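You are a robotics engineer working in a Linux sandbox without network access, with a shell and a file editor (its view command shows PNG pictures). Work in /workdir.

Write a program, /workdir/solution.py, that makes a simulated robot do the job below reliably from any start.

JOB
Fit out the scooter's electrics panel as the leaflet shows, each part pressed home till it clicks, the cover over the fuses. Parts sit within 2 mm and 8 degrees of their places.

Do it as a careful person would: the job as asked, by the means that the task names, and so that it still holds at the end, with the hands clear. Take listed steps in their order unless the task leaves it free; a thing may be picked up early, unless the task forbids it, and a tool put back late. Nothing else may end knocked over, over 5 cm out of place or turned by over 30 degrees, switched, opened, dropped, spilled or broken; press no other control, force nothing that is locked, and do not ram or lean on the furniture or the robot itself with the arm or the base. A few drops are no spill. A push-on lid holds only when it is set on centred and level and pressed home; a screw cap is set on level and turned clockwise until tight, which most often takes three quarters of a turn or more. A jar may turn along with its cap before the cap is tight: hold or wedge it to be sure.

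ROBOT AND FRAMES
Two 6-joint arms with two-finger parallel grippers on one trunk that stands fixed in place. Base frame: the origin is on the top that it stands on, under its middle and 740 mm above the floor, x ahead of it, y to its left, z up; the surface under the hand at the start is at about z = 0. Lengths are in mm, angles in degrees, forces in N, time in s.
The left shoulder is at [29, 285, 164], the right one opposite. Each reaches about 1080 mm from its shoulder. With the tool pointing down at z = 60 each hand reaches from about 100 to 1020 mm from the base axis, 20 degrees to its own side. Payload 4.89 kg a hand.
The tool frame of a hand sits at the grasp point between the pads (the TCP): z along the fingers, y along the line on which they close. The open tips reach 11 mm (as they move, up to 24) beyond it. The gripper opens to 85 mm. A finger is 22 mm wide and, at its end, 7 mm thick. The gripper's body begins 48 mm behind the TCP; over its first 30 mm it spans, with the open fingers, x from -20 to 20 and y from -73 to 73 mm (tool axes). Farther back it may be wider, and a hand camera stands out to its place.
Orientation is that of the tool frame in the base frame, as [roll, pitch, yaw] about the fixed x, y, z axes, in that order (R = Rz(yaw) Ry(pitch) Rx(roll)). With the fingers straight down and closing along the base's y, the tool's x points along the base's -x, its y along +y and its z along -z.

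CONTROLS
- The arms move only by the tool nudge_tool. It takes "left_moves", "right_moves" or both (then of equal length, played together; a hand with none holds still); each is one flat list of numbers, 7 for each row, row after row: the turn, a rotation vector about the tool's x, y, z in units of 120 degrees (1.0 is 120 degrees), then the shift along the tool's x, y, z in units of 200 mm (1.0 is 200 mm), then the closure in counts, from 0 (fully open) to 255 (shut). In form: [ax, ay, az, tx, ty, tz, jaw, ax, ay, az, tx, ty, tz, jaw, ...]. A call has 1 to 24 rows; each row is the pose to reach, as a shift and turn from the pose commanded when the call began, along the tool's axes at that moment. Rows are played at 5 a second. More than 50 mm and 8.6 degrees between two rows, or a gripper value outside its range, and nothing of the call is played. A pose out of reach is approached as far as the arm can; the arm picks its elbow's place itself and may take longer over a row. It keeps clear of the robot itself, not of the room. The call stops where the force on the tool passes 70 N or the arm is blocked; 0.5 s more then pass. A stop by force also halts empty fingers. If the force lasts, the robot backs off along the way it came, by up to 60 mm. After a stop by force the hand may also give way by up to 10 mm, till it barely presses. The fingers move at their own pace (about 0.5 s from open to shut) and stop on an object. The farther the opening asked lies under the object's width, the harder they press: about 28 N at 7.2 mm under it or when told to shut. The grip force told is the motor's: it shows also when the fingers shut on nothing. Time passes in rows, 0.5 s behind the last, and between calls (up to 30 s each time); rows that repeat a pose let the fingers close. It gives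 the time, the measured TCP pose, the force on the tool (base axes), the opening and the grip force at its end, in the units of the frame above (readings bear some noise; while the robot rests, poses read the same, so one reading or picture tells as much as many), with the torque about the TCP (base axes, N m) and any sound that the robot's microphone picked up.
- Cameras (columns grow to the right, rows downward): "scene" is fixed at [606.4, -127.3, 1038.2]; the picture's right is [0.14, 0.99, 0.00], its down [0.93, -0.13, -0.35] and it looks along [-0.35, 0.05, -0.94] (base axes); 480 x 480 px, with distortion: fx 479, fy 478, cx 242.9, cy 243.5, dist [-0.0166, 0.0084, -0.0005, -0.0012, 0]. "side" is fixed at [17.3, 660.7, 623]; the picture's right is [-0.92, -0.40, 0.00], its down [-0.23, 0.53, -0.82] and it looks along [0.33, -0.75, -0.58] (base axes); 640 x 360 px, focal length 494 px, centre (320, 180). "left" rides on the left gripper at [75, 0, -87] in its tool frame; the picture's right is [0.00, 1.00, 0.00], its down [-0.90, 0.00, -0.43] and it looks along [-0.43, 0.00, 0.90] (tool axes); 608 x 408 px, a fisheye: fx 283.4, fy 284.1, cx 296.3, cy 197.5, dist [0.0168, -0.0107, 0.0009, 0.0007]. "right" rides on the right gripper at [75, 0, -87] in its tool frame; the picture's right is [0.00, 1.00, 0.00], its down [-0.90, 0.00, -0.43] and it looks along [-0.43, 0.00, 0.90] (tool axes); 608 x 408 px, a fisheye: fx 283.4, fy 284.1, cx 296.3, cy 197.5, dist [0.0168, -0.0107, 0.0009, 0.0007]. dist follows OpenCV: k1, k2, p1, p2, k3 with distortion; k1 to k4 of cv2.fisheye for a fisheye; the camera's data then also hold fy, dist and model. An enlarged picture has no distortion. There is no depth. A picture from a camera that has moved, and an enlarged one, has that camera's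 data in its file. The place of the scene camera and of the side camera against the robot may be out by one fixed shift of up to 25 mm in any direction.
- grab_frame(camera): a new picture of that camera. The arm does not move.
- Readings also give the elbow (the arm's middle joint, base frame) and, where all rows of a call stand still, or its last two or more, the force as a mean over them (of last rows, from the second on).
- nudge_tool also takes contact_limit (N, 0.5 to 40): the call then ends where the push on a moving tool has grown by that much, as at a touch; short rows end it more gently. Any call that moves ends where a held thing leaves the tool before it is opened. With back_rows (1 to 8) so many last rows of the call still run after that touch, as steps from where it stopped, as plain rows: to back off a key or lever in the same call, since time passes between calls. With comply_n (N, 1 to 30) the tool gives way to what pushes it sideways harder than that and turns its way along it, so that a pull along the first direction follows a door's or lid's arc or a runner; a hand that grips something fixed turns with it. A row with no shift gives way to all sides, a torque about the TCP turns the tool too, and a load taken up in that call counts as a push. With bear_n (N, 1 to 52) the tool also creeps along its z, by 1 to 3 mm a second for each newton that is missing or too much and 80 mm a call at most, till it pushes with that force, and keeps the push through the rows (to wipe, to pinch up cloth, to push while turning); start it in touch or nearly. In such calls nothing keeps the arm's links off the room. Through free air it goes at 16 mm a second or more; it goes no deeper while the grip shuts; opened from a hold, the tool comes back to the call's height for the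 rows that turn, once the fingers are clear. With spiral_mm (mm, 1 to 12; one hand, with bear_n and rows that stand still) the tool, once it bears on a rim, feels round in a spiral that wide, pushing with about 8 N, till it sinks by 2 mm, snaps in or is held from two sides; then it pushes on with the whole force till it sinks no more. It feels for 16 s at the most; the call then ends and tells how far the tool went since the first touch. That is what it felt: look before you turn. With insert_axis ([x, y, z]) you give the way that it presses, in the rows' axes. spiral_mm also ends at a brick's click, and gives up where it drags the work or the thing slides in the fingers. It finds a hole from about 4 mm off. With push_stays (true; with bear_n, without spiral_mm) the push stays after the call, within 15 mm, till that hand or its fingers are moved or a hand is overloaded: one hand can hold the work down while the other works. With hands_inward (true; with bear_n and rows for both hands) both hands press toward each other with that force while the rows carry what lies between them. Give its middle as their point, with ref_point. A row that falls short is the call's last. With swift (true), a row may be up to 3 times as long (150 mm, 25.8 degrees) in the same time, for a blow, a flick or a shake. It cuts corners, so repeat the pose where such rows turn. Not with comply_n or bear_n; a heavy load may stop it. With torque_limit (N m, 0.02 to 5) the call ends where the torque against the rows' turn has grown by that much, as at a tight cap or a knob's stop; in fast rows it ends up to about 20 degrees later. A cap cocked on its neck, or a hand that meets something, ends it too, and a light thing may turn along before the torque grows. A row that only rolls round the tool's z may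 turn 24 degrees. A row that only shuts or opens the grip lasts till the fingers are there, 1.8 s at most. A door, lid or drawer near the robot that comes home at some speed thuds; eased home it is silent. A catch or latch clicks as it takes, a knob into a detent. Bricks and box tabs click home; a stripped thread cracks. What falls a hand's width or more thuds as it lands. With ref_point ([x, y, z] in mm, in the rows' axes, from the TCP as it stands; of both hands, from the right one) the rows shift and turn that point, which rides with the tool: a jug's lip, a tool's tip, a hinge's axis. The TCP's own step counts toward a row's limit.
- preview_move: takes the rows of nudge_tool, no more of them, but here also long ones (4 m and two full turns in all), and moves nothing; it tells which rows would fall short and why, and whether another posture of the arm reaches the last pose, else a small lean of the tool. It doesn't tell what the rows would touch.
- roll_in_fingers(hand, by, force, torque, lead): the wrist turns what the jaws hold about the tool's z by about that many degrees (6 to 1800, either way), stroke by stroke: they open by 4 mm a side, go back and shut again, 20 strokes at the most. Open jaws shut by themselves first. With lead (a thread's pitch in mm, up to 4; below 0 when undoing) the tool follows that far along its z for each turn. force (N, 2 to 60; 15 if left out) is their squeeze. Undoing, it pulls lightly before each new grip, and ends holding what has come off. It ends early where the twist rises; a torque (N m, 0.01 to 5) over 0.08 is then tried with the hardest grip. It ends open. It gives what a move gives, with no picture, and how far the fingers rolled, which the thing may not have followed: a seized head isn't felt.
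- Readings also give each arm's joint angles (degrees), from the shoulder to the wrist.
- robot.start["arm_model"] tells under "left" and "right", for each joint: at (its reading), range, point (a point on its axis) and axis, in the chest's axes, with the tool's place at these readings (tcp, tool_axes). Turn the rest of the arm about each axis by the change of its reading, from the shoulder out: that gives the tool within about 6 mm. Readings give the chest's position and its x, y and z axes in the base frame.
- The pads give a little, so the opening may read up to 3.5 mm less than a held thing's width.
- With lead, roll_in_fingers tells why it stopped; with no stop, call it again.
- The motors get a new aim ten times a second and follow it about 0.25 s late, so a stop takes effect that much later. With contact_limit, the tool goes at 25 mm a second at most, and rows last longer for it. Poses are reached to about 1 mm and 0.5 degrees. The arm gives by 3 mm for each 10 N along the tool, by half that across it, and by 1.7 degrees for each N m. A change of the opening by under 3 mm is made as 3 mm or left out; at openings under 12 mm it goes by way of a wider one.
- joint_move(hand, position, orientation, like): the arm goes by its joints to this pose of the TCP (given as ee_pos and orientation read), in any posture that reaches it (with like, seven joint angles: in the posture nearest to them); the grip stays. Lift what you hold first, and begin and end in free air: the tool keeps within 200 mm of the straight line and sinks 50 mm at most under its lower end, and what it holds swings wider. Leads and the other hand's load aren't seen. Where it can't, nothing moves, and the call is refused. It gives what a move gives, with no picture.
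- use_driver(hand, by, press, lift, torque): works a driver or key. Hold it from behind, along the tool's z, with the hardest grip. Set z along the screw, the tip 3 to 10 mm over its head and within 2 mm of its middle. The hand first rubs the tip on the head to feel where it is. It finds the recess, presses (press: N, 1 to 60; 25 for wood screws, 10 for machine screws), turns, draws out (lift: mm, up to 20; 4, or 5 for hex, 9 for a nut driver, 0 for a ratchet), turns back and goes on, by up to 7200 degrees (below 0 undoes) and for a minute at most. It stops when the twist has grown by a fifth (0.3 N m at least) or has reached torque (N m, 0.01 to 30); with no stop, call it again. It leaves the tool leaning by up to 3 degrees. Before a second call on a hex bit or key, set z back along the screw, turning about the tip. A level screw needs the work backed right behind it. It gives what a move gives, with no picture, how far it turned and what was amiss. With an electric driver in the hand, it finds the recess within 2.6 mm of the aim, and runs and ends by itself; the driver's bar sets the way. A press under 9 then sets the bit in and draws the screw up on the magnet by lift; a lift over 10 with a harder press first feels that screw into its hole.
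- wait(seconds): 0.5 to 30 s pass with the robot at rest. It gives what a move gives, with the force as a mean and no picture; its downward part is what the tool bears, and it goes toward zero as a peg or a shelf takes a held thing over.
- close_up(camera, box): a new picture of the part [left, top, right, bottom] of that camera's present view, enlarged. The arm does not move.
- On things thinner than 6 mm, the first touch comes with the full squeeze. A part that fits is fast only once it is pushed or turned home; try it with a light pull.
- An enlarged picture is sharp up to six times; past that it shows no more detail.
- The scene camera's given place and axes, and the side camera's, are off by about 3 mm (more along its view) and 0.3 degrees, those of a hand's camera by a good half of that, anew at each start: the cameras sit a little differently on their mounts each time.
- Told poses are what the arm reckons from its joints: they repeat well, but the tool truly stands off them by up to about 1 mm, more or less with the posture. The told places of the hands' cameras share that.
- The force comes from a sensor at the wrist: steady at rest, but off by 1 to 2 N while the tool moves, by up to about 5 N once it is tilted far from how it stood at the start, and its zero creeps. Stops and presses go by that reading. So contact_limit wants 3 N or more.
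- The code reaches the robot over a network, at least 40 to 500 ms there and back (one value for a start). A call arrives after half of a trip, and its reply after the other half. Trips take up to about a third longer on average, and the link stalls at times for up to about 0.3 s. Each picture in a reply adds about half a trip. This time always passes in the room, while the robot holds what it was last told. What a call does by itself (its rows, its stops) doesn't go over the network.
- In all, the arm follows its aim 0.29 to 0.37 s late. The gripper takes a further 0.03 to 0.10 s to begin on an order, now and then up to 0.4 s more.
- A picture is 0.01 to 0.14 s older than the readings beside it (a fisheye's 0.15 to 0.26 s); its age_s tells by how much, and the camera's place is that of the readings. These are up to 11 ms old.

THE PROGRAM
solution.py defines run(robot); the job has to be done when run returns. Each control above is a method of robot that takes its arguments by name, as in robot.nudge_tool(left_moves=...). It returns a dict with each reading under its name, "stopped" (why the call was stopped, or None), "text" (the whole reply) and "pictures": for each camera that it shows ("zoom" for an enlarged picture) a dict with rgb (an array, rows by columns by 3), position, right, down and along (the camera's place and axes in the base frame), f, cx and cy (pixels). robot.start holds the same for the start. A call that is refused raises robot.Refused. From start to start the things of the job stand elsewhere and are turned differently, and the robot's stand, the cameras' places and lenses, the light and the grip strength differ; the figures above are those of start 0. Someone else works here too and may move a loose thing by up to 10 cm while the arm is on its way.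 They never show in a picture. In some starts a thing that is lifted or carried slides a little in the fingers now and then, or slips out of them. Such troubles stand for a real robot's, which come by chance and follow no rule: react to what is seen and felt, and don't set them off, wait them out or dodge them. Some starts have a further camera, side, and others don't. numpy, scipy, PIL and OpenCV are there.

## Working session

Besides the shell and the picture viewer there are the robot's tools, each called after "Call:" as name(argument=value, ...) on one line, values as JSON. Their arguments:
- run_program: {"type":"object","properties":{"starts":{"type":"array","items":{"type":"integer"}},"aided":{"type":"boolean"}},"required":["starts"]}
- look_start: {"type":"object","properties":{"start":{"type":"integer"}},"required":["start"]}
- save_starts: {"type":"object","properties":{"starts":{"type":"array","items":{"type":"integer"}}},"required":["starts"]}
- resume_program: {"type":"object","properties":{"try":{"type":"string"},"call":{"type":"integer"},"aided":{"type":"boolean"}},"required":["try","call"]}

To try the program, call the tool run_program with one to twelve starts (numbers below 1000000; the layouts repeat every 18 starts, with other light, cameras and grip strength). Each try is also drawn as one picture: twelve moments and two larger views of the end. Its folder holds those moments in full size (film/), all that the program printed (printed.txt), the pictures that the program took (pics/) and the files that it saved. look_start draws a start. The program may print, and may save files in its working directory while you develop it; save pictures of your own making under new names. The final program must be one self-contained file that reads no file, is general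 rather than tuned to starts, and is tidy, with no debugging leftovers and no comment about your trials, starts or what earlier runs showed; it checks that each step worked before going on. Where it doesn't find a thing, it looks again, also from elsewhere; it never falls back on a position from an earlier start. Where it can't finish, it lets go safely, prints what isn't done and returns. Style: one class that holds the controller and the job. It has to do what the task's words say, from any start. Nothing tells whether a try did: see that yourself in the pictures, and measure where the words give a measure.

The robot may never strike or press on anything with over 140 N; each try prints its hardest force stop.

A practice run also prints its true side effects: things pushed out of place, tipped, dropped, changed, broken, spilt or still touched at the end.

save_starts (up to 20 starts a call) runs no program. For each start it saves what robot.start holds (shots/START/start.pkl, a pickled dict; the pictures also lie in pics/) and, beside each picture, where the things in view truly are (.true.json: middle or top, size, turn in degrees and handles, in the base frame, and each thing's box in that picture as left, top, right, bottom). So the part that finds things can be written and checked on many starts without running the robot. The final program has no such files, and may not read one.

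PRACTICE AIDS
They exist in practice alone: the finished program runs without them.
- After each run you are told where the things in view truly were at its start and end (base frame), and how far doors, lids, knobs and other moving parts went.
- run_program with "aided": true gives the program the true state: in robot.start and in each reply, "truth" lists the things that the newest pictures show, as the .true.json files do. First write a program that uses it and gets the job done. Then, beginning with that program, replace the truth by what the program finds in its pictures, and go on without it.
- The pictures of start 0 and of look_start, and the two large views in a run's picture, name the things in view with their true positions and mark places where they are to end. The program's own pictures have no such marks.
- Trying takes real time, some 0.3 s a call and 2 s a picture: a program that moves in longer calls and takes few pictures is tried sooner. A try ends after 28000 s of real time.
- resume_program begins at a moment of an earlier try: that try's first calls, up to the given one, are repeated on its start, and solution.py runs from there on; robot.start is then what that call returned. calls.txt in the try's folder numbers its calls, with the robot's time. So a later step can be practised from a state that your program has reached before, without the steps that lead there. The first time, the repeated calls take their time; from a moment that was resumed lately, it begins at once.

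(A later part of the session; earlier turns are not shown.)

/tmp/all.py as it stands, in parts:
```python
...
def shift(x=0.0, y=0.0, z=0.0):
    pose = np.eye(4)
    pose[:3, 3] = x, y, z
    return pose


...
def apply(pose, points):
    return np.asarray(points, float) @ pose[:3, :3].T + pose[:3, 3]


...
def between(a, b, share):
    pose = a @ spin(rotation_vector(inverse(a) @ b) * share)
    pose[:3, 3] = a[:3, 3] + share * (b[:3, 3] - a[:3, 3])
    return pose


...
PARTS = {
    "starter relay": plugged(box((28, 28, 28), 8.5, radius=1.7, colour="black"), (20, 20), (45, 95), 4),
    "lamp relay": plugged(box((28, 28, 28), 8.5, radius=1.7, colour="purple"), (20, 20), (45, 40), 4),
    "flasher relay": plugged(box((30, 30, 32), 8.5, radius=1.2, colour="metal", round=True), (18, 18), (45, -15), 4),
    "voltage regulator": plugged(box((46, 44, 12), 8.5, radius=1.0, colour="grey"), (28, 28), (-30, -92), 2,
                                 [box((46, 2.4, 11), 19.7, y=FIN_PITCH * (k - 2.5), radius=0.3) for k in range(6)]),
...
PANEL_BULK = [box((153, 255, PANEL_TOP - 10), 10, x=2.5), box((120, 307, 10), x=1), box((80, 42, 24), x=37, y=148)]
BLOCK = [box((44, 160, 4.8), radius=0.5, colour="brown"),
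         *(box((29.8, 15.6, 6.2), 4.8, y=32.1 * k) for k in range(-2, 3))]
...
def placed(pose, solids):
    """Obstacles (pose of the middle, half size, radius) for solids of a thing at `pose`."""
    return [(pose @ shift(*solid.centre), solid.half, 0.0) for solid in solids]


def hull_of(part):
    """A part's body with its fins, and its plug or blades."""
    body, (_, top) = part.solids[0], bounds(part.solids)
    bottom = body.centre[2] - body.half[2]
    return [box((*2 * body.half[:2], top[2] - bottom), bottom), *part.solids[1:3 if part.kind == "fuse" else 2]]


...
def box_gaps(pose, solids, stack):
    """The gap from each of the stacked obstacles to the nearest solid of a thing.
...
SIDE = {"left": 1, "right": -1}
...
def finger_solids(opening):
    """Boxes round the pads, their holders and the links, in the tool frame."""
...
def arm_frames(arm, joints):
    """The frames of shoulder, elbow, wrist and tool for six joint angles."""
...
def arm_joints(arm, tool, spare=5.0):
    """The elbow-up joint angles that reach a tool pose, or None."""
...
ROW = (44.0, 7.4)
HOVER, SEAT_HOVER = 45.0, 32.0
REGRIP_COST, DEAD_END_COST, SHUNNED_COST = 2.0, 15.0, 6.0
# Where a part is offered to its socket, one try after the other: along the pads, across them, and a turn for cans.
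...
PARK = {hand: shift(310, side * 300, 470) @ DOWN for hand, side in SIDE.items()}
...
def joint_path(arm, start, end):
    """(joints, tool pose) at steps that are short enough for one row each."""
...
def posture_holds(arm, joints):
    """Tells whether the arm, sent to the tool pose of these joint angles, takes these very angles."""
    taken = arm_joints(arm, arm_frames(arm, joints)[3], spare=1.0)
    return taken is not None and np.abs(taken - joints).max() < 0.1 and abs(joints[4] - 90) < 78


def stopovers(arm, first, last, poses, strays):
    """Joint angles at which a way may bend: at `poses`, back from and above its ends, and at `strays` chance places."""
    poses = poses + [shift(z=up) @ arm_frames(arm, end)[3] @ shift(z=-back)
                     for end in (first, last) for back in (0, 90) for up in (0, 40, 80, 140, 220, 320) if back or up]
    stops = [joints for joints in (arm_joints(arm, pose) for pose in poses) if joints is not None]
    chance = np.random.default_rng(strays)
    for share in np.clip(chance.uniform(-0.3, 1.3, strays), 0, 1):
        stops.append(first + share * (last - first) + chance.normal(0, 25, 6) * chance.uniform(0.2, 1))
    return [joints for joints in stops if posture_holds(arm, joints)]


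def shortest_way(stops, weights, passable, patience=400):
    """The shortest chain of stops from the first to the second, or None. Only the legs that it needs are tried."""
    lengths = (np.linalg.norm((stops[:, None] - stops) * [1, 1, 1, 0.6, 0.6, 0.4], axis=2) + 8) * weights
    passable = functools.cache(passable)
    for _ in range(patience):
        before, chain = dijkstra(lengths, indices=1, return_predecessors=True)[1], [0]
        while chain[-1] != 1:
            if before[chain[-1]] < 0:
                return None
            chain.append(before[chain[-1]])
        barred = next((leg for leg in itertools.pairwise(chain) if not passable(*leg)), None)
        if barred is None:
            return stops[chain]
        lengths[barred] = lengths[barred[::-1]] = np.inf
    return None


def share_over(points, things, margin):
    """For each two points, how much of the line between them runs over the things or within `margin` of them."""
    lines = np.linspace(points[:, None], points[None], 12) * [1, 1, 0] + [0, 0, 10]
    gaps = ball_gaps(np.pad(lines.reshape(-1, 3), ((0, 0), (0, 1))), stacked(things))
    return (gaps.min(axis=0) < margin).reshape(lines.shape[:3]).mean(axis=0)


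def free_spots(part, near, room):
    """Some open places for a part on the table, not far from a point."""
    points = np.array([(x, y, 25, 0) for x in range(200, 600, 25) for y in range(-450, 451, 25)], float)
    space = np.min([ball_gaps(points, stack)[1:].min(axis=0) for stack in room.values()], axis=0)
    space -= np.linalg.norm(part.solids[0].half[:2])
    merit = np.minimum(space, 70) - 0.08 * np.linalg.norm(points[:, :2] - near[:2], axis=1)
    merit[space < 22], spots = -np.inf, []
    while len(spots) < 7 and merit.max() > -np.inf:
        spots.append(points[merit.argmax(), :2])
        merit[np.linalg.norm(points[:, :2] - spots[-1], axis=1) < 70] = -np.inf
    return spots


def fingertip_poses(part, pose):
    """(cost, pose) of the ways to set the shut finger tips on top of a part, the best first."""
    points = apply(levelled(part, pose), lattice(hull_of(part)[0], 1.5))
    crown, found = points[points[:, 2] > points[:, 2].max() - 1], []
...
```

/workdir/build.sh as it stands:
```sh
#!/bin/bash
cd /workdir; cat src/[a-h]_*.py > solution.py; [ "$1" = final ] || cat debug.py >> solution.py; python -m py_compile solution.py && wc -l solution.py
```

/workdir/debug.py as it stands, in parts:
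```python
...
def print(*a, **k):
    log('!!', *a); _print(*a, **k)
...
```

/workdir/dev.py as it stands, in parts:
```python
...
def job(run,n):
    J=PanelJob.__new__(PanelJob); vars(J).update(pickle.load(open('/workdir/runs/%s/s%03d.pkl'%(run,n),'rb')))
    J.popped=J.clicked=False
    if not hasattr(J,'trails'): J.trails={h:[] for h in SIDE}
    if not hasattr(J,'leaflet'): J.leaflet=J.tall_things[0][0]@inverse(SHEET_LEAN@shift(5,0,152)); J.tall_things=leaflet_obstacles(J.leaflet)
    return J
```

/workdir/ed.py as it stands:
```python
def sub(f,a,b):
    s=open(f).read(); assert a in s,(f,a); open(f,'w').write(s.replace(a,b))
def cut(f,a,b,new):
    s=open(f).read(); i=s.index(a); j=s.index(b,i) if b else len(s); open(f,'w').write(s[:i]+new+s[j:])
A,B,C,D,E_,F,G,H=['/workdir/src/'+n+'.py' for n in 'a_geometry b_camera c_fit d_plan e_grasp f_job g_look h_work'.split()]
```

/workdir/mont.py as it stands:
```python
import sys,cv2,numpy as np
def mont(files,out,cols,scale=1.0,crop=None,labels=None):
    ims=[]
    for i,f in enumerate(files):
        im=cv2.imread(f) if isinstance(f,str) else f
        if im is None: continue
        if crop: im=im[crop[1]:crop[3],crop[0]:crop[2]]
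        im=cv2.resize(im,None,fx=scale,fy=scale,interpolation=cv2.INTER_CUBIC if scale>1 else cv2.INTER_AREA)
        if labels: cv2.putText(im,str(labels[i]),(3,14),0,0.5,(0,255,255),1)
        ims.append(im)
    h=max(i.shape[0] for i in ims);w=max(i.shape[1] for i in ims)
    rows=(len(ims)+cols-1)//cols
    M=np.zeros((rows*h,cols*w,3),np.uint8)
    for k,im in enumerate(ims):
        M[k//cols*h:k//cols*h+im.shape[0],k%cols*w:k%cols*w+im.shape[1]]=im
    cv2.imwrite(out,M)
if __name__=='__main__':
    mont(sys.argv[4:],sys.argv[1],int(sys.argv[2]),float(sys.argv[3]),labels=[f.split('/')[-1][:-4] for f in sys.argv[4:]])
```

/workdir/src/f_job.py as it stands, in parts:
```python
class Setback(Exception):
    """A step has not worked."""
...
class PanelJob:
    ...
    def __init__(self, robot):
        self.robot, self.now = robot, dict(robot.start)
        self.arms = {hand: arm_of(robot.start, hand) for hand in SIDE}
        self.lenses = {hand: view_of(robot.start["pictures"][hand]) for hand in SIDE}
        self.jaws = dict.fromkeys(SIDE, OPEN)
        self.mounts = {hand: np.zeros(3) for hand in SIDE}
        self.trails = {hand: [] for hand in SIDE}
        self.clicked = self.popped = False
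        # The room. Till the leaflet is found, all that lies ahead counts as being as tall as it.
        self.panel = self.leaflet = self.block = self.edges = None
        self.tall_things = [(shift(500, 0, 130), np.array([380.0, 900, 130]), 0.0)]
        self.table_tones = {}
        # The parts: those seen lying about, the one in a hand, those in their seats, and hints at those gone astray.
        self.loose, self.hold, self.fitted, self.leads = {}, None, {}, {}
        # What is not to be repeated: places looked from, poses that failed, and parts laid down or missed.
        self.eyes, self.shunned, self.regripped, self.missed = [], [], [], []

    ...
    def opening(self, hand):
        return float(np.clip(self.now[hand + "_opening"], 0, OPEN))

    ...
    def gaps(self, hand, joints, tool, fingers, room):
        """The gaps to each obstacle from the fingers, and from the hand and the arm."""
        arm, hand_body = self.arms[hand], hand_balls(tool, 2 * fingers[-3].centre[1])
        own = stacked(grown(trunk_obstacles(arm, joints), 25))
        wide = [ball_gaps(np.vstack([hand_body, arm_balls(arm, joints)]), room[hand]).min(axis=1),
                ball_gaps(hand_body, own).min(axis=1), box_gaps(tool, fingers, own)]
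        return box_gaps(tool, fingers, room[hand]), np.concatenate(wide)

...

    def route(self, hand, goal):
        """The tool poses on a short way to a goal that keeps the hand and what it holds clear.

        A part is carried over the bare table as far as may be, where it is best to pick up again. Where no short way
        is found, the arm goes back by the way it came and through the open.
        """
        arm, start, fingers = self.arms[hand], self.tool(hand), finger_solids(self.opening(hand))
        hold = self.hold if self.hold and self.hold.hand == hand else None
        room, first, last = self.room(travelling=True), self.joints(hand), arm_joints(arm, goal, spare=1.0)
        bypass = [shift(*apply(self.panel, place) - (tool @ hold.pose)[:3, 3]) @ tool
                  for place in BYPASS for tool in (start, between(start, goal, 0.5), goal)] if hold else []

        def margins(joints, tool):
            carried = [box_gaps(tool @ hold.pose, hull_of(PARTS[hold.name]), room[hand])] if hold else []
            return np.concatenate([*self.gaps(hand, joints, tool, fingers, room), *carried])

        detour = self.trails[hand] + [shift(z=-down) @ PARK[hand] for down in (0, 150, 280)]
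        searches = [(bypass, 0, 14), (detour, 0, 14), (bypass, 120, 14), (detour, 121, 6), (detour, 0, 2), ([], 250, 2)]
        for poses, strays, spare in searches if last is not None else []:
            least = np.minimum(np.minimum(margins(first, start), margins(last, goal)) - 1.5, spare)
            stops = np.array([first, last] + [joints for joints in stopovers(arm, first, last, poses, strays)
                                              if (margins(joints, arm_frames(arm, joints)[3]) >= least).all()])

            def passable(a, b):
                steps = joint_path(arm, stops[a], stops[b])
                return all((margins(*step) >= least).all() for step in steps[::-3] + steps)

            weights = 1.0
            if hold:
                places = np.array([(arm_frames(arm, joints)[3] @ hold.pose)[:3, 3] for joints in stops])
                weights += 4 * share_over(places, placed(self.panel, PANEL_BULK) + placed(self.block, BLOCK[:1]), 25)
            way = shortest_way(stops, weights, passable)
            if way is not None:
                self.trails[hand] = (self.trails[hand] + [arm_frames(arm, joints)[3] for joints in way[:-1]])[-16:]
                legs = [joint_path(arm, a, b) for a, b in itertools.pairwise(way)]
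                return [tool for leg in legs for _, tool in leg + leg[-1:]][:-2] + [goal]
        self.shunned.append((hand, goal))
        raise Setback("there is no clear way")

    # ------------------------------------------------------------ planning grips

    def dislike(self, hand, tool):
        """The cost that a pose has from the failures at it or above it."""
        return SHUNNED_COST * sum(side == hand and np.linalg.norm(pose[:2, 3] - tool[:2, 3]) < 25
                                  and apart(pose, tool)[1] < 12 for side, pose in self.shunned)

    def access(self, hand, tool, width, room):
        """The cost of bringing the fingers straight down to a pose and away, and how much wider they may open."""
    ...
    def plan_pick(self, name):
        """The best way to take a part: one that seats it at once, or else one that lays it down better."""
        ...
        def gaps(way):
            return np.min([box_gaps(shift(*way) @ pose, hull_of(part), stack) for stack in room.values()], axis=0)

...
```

```bash
cd /workdir && grep -h -o "slow route.*" runs/02[34]_*/log.txt | tr '\n' ';'; echo; cat > e39.py <<'E'
from ed import *
sub(F, '''        self.trails = {hand: [] for hand in SIDE}
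''', '')
cut(F, "    def route(self, hand, goal):", "    # ------------------------------------------------------------ planning grips", '''    def route(self, hand, goal):
        """The tool poses on a short way to a goal that keeps the hand and what it holds clear.

        A part is carried over the bare table as far as may be, where it is best to pick up again.
        """
        arm, start, fingers = self.arms[hand], self.tool(hand), finger_solids(self.opening(hand))
        hold = self.hold if self.hold and self.hold.hand == hand else None
        room, first, last = self.room(travelling=True), self.joints(hand), arm_joints(arm, goal, spare=1.0)
        bypass = [shift(*apply(self.panel, place) - (tool @ hold.pose)[:3, 3]) @ tool
                  for place in BYPASS for tool in (start, between(start, goal, 0.5), goal)] if hold else []

        def margins(joints, tool):
            carried = [box_gaps(tool @ hold.pose, hull_of(PARTS[hold.name]), room[hand])] if hold else []
            return np.concatenate([*self.gaps(hand, joints, tool, fingers, room), *carried])

        def free(joints):
            return posture_holds(arm, joints) and (margins(joints, arm_frames(arm, joints)[3]) >= least).all()

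        def passable(a, b):
            steps = joint_path(arm, a, b)
            return all((margins(*step) >= least).all() for step in steps[::-3] + steps)

        def by_stopovers(strays):
            stops, weights = np.array([first, last, *filter(free, stopovers(arm, first, last, bypass, strays))]), 1.0
            if hold:
                places = np.array([(arm_frames(arm, joints)[3] @ hold.pose)[:3, 3] for joints in stops])
                weights += 4 * share_over(places, placed(self.panel, PANEL_BULK) + placed(self.block, BLOCK[:1]), 25)
            return shortest_way(stops, weights, passable)

        def by_trees(rounds):
            return straightened(grown_way(first, last, free, rounds), passable)

        searches = (by_stopovers, 0, 14), (by_stopovers, 120, 14), (by_trees, 500, 12), (by_trees, 1000, 3)
        for search, effort, spare in searches if last is not None else ():
            least = np.minimum(np.minimum(margins(first, start), margins(last, goal)) - 1.5, spare)
            if legs := [joint_path(arm, a, b) for a, b in itertools.pairwise(search(effort))]:
                return [tool for leg in legs for _, tool in leg + leg[-1:]][:-2] + [goal]
        self.shunned.append((hand, goal))
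        raise Setback("there is no clear way")

''')
sub(E_, "    return [joints for joints in stops if posture_holds(arm, joints)]\n", "    return stops\n")
cut(E_, "def shortest_way(", "def share_over(", '''def shortest_way(stops, weights, passable, patience=400):
    """The shortest chain of stops from the first to the second, if any. Only the legs that it needs are tried."""
    lengths = (np.linalg.norm((stops[:, None] - stops) * JOINT_WEIGHTS, axis=2) + 8) * weights
    clear = functools.cache(lambda a, b: passable(stops[a], stops[b]))
    for _ in range(patience):
        before, chain = dijkstra(lengths, indices=1, return_predecessors=True)[1], [0]
        while chain[-1] != 1:
            if before[chain[-1]] < 0:
                return []
            chain.append(before[chain[-1]])
        barred = next((leg for leg in itertools.pairwise(chain) if not clear(*leg)), None)
        if barred is None:
            return stops[chain]
        lengths[barred] = lengths[barred[::-1]] = np.inf
    return []


def grown_way(first, last, free, rounds):
    """Joint angles at short steps along some clear way, if any. A tree is grown from each end till the two meet."""
    chance, trees = np.random.default_rng(rounds), ([[first]], [[last]])

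    def extended(tree, aim):
        distances = np.linalg.norm((np.array([branch[-1] for branch in tree]) - aim) * JOINT_WEIGHTS, axis=1)
        branch = tree[distances.argmin()]
        for joints in itertools.takewhile(free, np.linspace(branch[-1], aim, int(distances.min() / 2) + 2)[1:]):
            branch = [*branch, joints]
            tree.append(branch)
        return branch

    for count in range(rounds):
        ours, theirs = trees[count % 2], trees[1 - count % 2]
        near = extended(ours, ours[chance.integers(len(ours))][-1] + chance.normal(0, 20, 6) * chance.uniform(0.2, 1))
        far = extended(theirs, near[-1])
        if np.allclose(far[-1], near[-1]):
            return far + near[-2::-1] if count % 2 else near + far[-2::-1]
    return []


def straightened(way, passable):
    """Leaves out the steps of a way that can be cut off."""
    if len(way) < 3:
        return way
    onward = next((k for k in range(len(way) - 1, 1, -1) if passable(way[0], way[k])), 1)
    return [way[0], *straightened(way[onward:], passable)]


''')
sub(E_, "HOVER, SEAT_HOVER = 45.0, 32.0\n", "JOINT_WEIGHTS = np.array([1, 1, 1, 0.6, 0.6, 0.4])\nHOVER, SEAT_HOVER = 45.0, 32.0\n")
sub('dev.py', "\n    if not hasattr(J,'trails'): J.trails={h:[] for h in SIDE}", "")
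E
python e39.py && ./build.sh && cat > t50.py <<'E'
from dev import *
import dev
J=job('024_start412',433); hand='right'; goal=J.shunned[-5][1]
g0=grown_way
def gw(*a):
    t=time.time(); r=g0(*a); print('  tree',len(r),round(time.time()-t,1)); return r
dev.grown_way=gw
def go(J,hand,goal):
    t=time.time()
    try: r=J.route(hand,goal); print(len(r),round(time.time()-t,1),np.array([T[:3,3] for T in r[::3]]).round().tolist())
    except Setback as e: print(e,time.time()-t)
for k in (-5,-2,-1): go(J,hand,J.shunned[k][1])
go(J,hand,PARK[hand])
J0=job('024_start412',421); p=J0.plan_pick('blue fuse'); go(J0,'right',shift(z=HOVER)@p.tool)
E
OMP_NUM_THREADS=1 python t50.py
```

```text
slow route 2.1s 35;slow route 3.4s 40;slow route 5.5s 15;slow route 3.0s 35;slow route 2.3s 35;slow route 3.1s 49;
2151 solution.py
  tree 0 3.0
  tree 0 7.0
there is no clear way 14.442245960235596
  tree 0 2.9
  tree 132 3.5
42 11.1 [[65.0, -248.0, 92.0], [96.0, -256.0, 60.0], [113.0, -201.0, 67.0], [157.0, -118.0, 95.0], [222.0, -45.0, 145.0], [300.0, 8.0, 218.0], [382.0, 36.0, 311.0], [456.0, 36.0, 418.0], [511.0, 13.0, 533.0], [515.0, 11.0, 534.0], [477.0, 32.0, 420.0], [419.0, 40.0, 313.0], [345.0, 32.0, 214.0], [261.0, 7.0, 128.0]]
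  tree 0 2.8
  tree 0 6.4
there is no clear way 13.250189781188965
  tree 0 3.5
  tree 97 1.4
28 9.2 [[75.0, -256.0, 108.0], [124.0, -298.0, 120.0], [140.0, -292.0, 136.0], [168.0, -288.0, 162.0], [200.0, -293.0, 193.0], [233.0, -308.0, 228.0], [263.0, -331.0, 267.0], [284.0, -335.0, 301.0], [309.0, -318.0, 378.0], [310.0, -300.0, 470.0]]
  tree 0 2.5
  tree 98 1.1
20 6.2 [[350.0, -301.0, 270.0], [298.0, -283.0, 162.0], [222.0, -297.0, 79.0], [213.0, -284.0, 82.0], [197.0, -257.0, 90.0], [172.0, -223.0, 101.0], [94.0, -232.0, 75.0]]
```

```bash
cd /workdir && ls && wc -l src/*.py && cat t50.py
```

```text
__pycache__
at.pkl
ba.py
build.sh
cams2.pkl
debug.py
dev.py
drops.py
e1.py
e2.py
e3.py
e30.py
e31.py
e32.py
e33.py
e34.py
e35.py
e36.py
e37.py
e38.py
e39.py
e4.py
ed.py
exp1.py
exp2.py
exp3.py
exp4.py
fake.py
holds.py
ins.py
lg.sh
lib0.py
m0.py
m1.py
mont.py
o1.txt
o2.txt
pg.py
pics
poses_0.pkl
poses_9.pkl
pp.sh
runs
shots
sl.py
sol_good.py
solution.py
src
src_old1
src_old2
src_v2
src_v3
src_v4
st.py
start0
t1.py
t10.py
t11.py
t12.py
t13.py
t14.py
t15.py
t16.py
t17.py
t18.py
t19.py
t2.py
t20.py
t21.py
t22.py
t23.py
t24.py
t25.py
t26.py
t27.py
t28.py
t29.py
t3.py
t30.py
t31.py
t32.py
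t33.py
t34.py
t35.py
t36.py
t37.py
t38.py
t39.py
t4.py
t40.py
t41.py
t42.py
t43.py
t44.py
t45.py
t46.py
t47.py
t48.py
t49.py
t5.py
t50.py
t51.py
t6.py
t7.py
t8.py
t9.py
unused.py
v
   334 src/a_geometry.py
    41 src/b_camera.py
   207 src/c_fit.py
   334 src/d_plan.py
   201 src/e_grasp.py
   350 src/f_job.py
   302 src/g_look.py
   257 src/h_work.py
  2026 total
from dev import *
import dev
J=job('024_start412',433); hand='right'; goal=J.shunned[-5][1]
g0=grown_way
def gw(*a):
    t=time.time(); r=g0(*a); print('  tree',len(r),round(time.time()-t,1)); return r
dev.grown_way=gw
def go(J,hand,goal):
    t=time.time()
    try: r=J.route(hand,goal); print(len(r),round(time.time()-t,1),np.array([T[:3,3] for T in r[::3]]).round().tolist())
    except Setback as e: print(e,time.time()-t)
for k in (-5,-2,-1): go(J,hand,J.shunned[k][1])
go(J,hand,PARK[hand])
J0=job('024_start412',421); p=J0.plan_pick('blue fuse'); go(J0,'right',shift(z=HOVER)@p.tool)
```

```bash
cd /workdir && cat src/e_grasp.py
```

```text
# ---------------------------------------------------------------- ways to grip, to look and to move

ROW = (44.0, 7.4)
JOINT_WEIGHTS = np.array([1, 1, 1, 0.6, 0.6, 0.4])
HOVER, SEAT_HOVER = 45.0, 32.0
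REGRIP_COST, DEAD_END_COST, SHUNNED_COST = 2.0, 15.0, 6.0
# Where a part is offered to its socket, one try after the other: along the pads, across them, and a turn for cans.
TRIES = [(0, 0, 0), (0, 0, 4), (0, 0, -4), (1.4, 0, 0), (-1.4, 0, 0), (0, 1.2, 0), (0, -1.2, 0), (0, 0, 8), (0, 0, -8),
         (2.8, 0, 0), (-2.8, 0, 0), (1.4, 1.2, 0), (-1.4, -1.2, 0), (1.4, -1.2, 0), (-1.4, 1.2, 0), (4.2, 0, 0),
         (-4.2, 0, 0)]
# Places round the panel by which a part may be carried.
BYPASS = [(x, y, z) for x in (-135, 135) for y in (-215, -90, 0, 50, 100, 215) for z in (62, 95)]
STRAIGHT_DOWN = np.array([[0.0, 0, -1]])
OTHER = {"left": "right", "right": "left"}
PARK = {hand: shift(310, side * 300, 470) @ DOWN for hand, side in SIDE.items()}


@functools.cache
def grasps_of(name):
    """The ways to grip a part: the tool's pose in the part's frame, the width between the pads, and a cost."""
    part = PARTS[name]
    body, (bottom, top) = part.solids[0], bounds(part.solids)
    low, thin = body.centre - body.half, part.kind == "fuse"
    corners, inset = np.array(list(itertools.product(*zip(low, top)))), 0.7 if thin else 2.0
    pad = np.float32([(-11, 0), (11, 0), (11, -PAD_LENGTH), (-11, -PAD_LENGTH)])
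    grasps = []
    for closing, angle in itertools.product(range(2 if thin else 3), range(0, 360, 15)):
        width, y = (top - bottom)[closing], np.eye(3)[closing]
        z = apply(spin(y * angle), np.eye(3)[closing - 1])
        x = np.cross(y, z)
        # The tips go past the middle, but stop short of the faces on which the part may rest.
        tip, overhang = (low + top) / 2 + 12 * z, PAD_WIDTH / 2 * np.abs(x)
        tip = np.where(z < -0.45, np.maximum(tip, low + inset + overhang - [0, 0, 0.2 * thin]), tip)
        tip = np.where(z > 0.45, np.minimum(tip, top - inset - overhang), tip)
        tip[closing] = (bottom + top)[closing] / 2
        if thin:
            offsets = [(np.array([0, 0, up]) - back * z, abs(up) / 16 + 0.8 * back)
                       for up in (0, 4, -4, 8, -8) for back in (0, 1.2, 3.5)]
        else:
            offsets = [(side * max(8.0, 0.7 * body.half @ np.abs(x)) * x, 1.2 * abs(side)) for side in (0, 1, -1)]
        for offset, extra in offsets + [(-9 * z, 0)]:
            tips = pose_of(np.array([x, y, z]).T, tip + offset)
            face = cv2.convexHull(np.float32(apply(inverse(tips), corners)[:, ::2]))
            area = cv2.intersectConvexConvex(face, pad)[0]
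            if width < 62 and area > (11.5 if thin else 130) and face[..., 1].min() > -46:
                cost = 1.2 * max(0, 1 - area / (40 if thin else 400)) + extra + 0.8 * (closing == 2)
                grasps += [Record(pose=tips @ turn("z", flip) @ shift(z=-tip_reach(width)), width=width, cost=cost)
                           for flip in (0, 180)]
    return sorted(grasps, key=lambda grasp: grasp.cost)


def from_above(tool, width):
    """Tells whether the hand comes from above, with pads that stay over the table when they shut on `width`."""
    tips = itertools.product((-PAD_WIDTH / 2, PAD_WIDTH / 2), (-width / 2, width / 2), [tip_reach(width)])
    return tool[2, 2] < -0.45 and apply(tool, list(tips))[:, 2].min() > 0.2


def overreach(hand, point):
    """The cost of working on the other hand's side."""
    return (max(0, -SIDE[hand] * point[1]) / 150) ** 2


def ways_of(part):
    """The turns that leave a part's shape as it is."""
    return [turn("z", 360 * k / part.ways) for k in range(part.ways)]


def seats_of(part):
    return [shift(*part.seat, PANEL_TOP) @ way for way in ways_of(part)]


def camera_pose(eye, yaw, tilt):
    """The tool's pose that puts its camera at `eye`."""
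    return shift(*eye) @ turn("z", yaw) @ turn("y", tilt) @ DOWN @ shift(*-CAMERA)


STATIONS = [(hand, camera_pose((360, side * y, 420), -90 * side, tilt))
            for hand, side in SIDE.items() for y, tilt in ((340, 26), (130, 10))]


def joint_path(arm, start, end):
    """(joints, tool pose) at steps that are short enough for one row each."""
    count = 1
    while True:
        steps = [(joints, arm_frames(arm, joints)[3]) for joints in np.linspace(start, end, count + 1)]
        worst = max(np.max(np.divide(apart(a[1], b[1]), ROW)) for a, b in zip(steps, steps[1:]))
        if worst <= 1:
            return steps[1:]
        count = max(count + 1, int(count * worst))


def posture_holds(arm, joints):
    """Tells whether the arm, sent to the tool pose of these joint angles, takes these very angles."""
    taken = arm_joints(arm, arm_frames(arm, joints)[3], spare=1.0)
    return taken is not None and np.abs(taken - joints).max() < 0.1 and abs(joints[4] - 90) < 78


def stopovers(arm, first, last, poses, strays):
    """Joint angles at which a way may bend: at `poses`, back from and above its ends, and at `strays` chance places."""
    poses = poses + [shift(z=up) @ arm_frames(arm, end)[3] @ shift(z=-back)
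                     for end in (first, last) for back in (0, 90) for up in (0, 40, 80, 140, 220, 320) if back or up]
    stops = [joints for joints in (arm_joints(arm, pose) for pose in poses) if joints is not None]
    chance = np.random.default_rng(strays)
    for share in np.clip(chance.uniform(-0.3, 1.3, strays), 0, 1):
        stops.append(first + share * (last - first) + chance.normal(0, 25, 6) * chance.uniform(0.2, 1))
    return stops


def shortest_way(stops, weights, passable, patience=400):
    """The shortest chain of stops from the first to the second, if any. Only the legs that it needs are tried."""
    lengths = (np.linalg.norm((stops[:, None] - stops) * JOINT_WEIGHTS, axis=2) + 8) * weights
    clear = functools.cache(lambda a, b: passable(stops[a], stops[b]))
    for _ in range(patience):
        before, chain = dijkstra(lengths, indices=1, return_predecessors=True)[1], [0]
        while chain[-1] != 1:
            if before[chain[-1]] < 0:
                return []
            chain.append(before[chain[-1]])
        barred = next((leg for leg in itertools.pairwise(chain) if not clear(*leg)), None)
        if barred is None:
            return stops[chain]
        lengths[barred] = lengths[barred[::-1]] = np.inf
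    return []


def grown_way(first, last, free, rounds):
    """Joint angles at short steps along some clear way, if any. A tree is grown from each end till the two meet."""
    chance, trees = np.random.default_rng(rounds), ([[first]], [[last]])

    def extended(tree, aim):
        distances = np.linalg.norm((np.array([branch[-1] for branch in tree]) - aim) * JOINT_WEIGHTS, axis=1)
        branch = tree[distances.argmin()]
        for joints in itertools.takewhile(free, np.linspace(branch[-1], aim, int(distances.min() / 2) + 2)[1:]):
            branch = [*branch, joints]
            tree.append(branch)
        return branch

    for count in range(rounds):
        ours, theirs = trees[count % 2], trees[1 - count % 2]
        near = extended(ours, ours[chance.integers(len(ours))][-1] + chance.normal(0, 20, 6) * chance.uniform(0.2, 1))
        far = extended(theirs, near[-1])
        if np.allclose(far[-1], near[-1]):
            return far + near[-2::-1] if count % 2 else near + far[-2::-1]
    return []


def straightened(way, passable):
    """Leaves out the steps of a way that can be cut off."""
    if len(way) < 3:
        return way
    onward = next((k for k in range(len(way) - 1, 1, -1) if passable(way[0], way[k])), 1)
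    return [way[0], *straightened(way[onward:], passable)]


def share_over(points, things, margin):
    """For each two points, how much of the line between them runs over the things or within `margin` of them."""
    lines = np.linspace(points[:, None], points[None], 12) * [1, 1, 0] + [0, 0, 10]
    gaps = ball_gaps(np.pad(lines.reshape(-1, 3), ((0, 0), (0, 1))), stacked(things))
    return (gaps.min(axis=0) < margin).reshape(lines.shape[:3]).mean(axis=0)


def free_spots(part, near, room):
    """Some open places for a part on the table, not far from a point."""
    points = np.array([(x, y, 25, 0) for x in range(200, 600, 25) for y in range(-450, 451, 25)], float)
    space = np.min([ball_gaps(points, stack)[1:].min(axis=0) for stack in room.values()], axis=0)
    space -= np.linalg.norm(part.solids[0].half[:2])
    merit = np.minimum(space, 70) - 0.08 * np.linalg.norm(points[:, :2] - near[:2], axis=1)
    merit[space < 22], spots = -np.inf, []
    while len(spots) < 7 and merit.max() > -np.inf:
        spots.append(points[merit.argmax(), :2])
        merit[np.linalg.norm(points[:, :2] - spots[-1], axis=1) < 70] = -np.inf
    return spots


def fingertip_poses(part, pose):
    """(cost, pose) of the ways to set the shut finger tips on top of a part, the best first."""
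    points = apply(levelled(part, pose), lattice(hull_of(part)[0], 1.5))
    crown, found = points[points[:, 2] > points[:, 2].max() - 1], []
    middle = np.array([*crown.mean(axis=0)[:2], crown[:, 2].max()])
    for yaw, tilt, offset in itertools.product(range(0, 360, 15), (0, -25, 25, -50, 50), offsets_within(15, 5)):
        face = shift(*middle) @ turn("z", yaw) @ shift(*offset)
        under = (np.abs(apply(inverse(face), crown)[:, :2]) < [2 if tilt else PAD_WIDTH / 2 - 1, PAD_THICKNESS - 1])
        if under.all(axis=1).sum() >= min(3, len(crown)):
            tool = face @ turn("y", tilt) @ DOWN @ shift(np.sign(tilt) * PAD_WIDTH / 2, 0, -tip_reach(0))
            found.append((abs(tilt) / 25 + np.linalg.norm(offset) / (4 if tilt else 8), tool))
    return sorted(found, key=lambda option: option[0])


def pushing_poses(part, pose, way):
    """(cost, pose) of the ways to set the shut finger tips down behind a part that is to be pushed along a way."""
    frame, pose, found = turn("z", bearing(way)), levelled(part, pose), []
    (low, high), hull = bounds(hull_of(part), inverse(frame) @ pose), stacked(placed(pose, hull_of(part)))
    for yaw, aside, height in itertools.product(range(0, 360, 90), (0, -4, 4, -8, 8), (2, 4.5, 8, 12)):
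        if low[2] + height < high[2] - 2.5:
            tools = (frame @ shift(low[0] - back, (low[1] + high[1]) / 2 + aside, low[2] + height) @ turn("z", yaw)
                     @ DOWN @ shift(z=-tip_reach(0)) for back in itertools.count(4, 1.5))
            tool = next(tool for tool in tools if box_gaps(tool, finger_sweep(0, 0), hull).min() > 2)
            found.append((abs(aside) / 3.5 + height / 8, tool))
    return found
```

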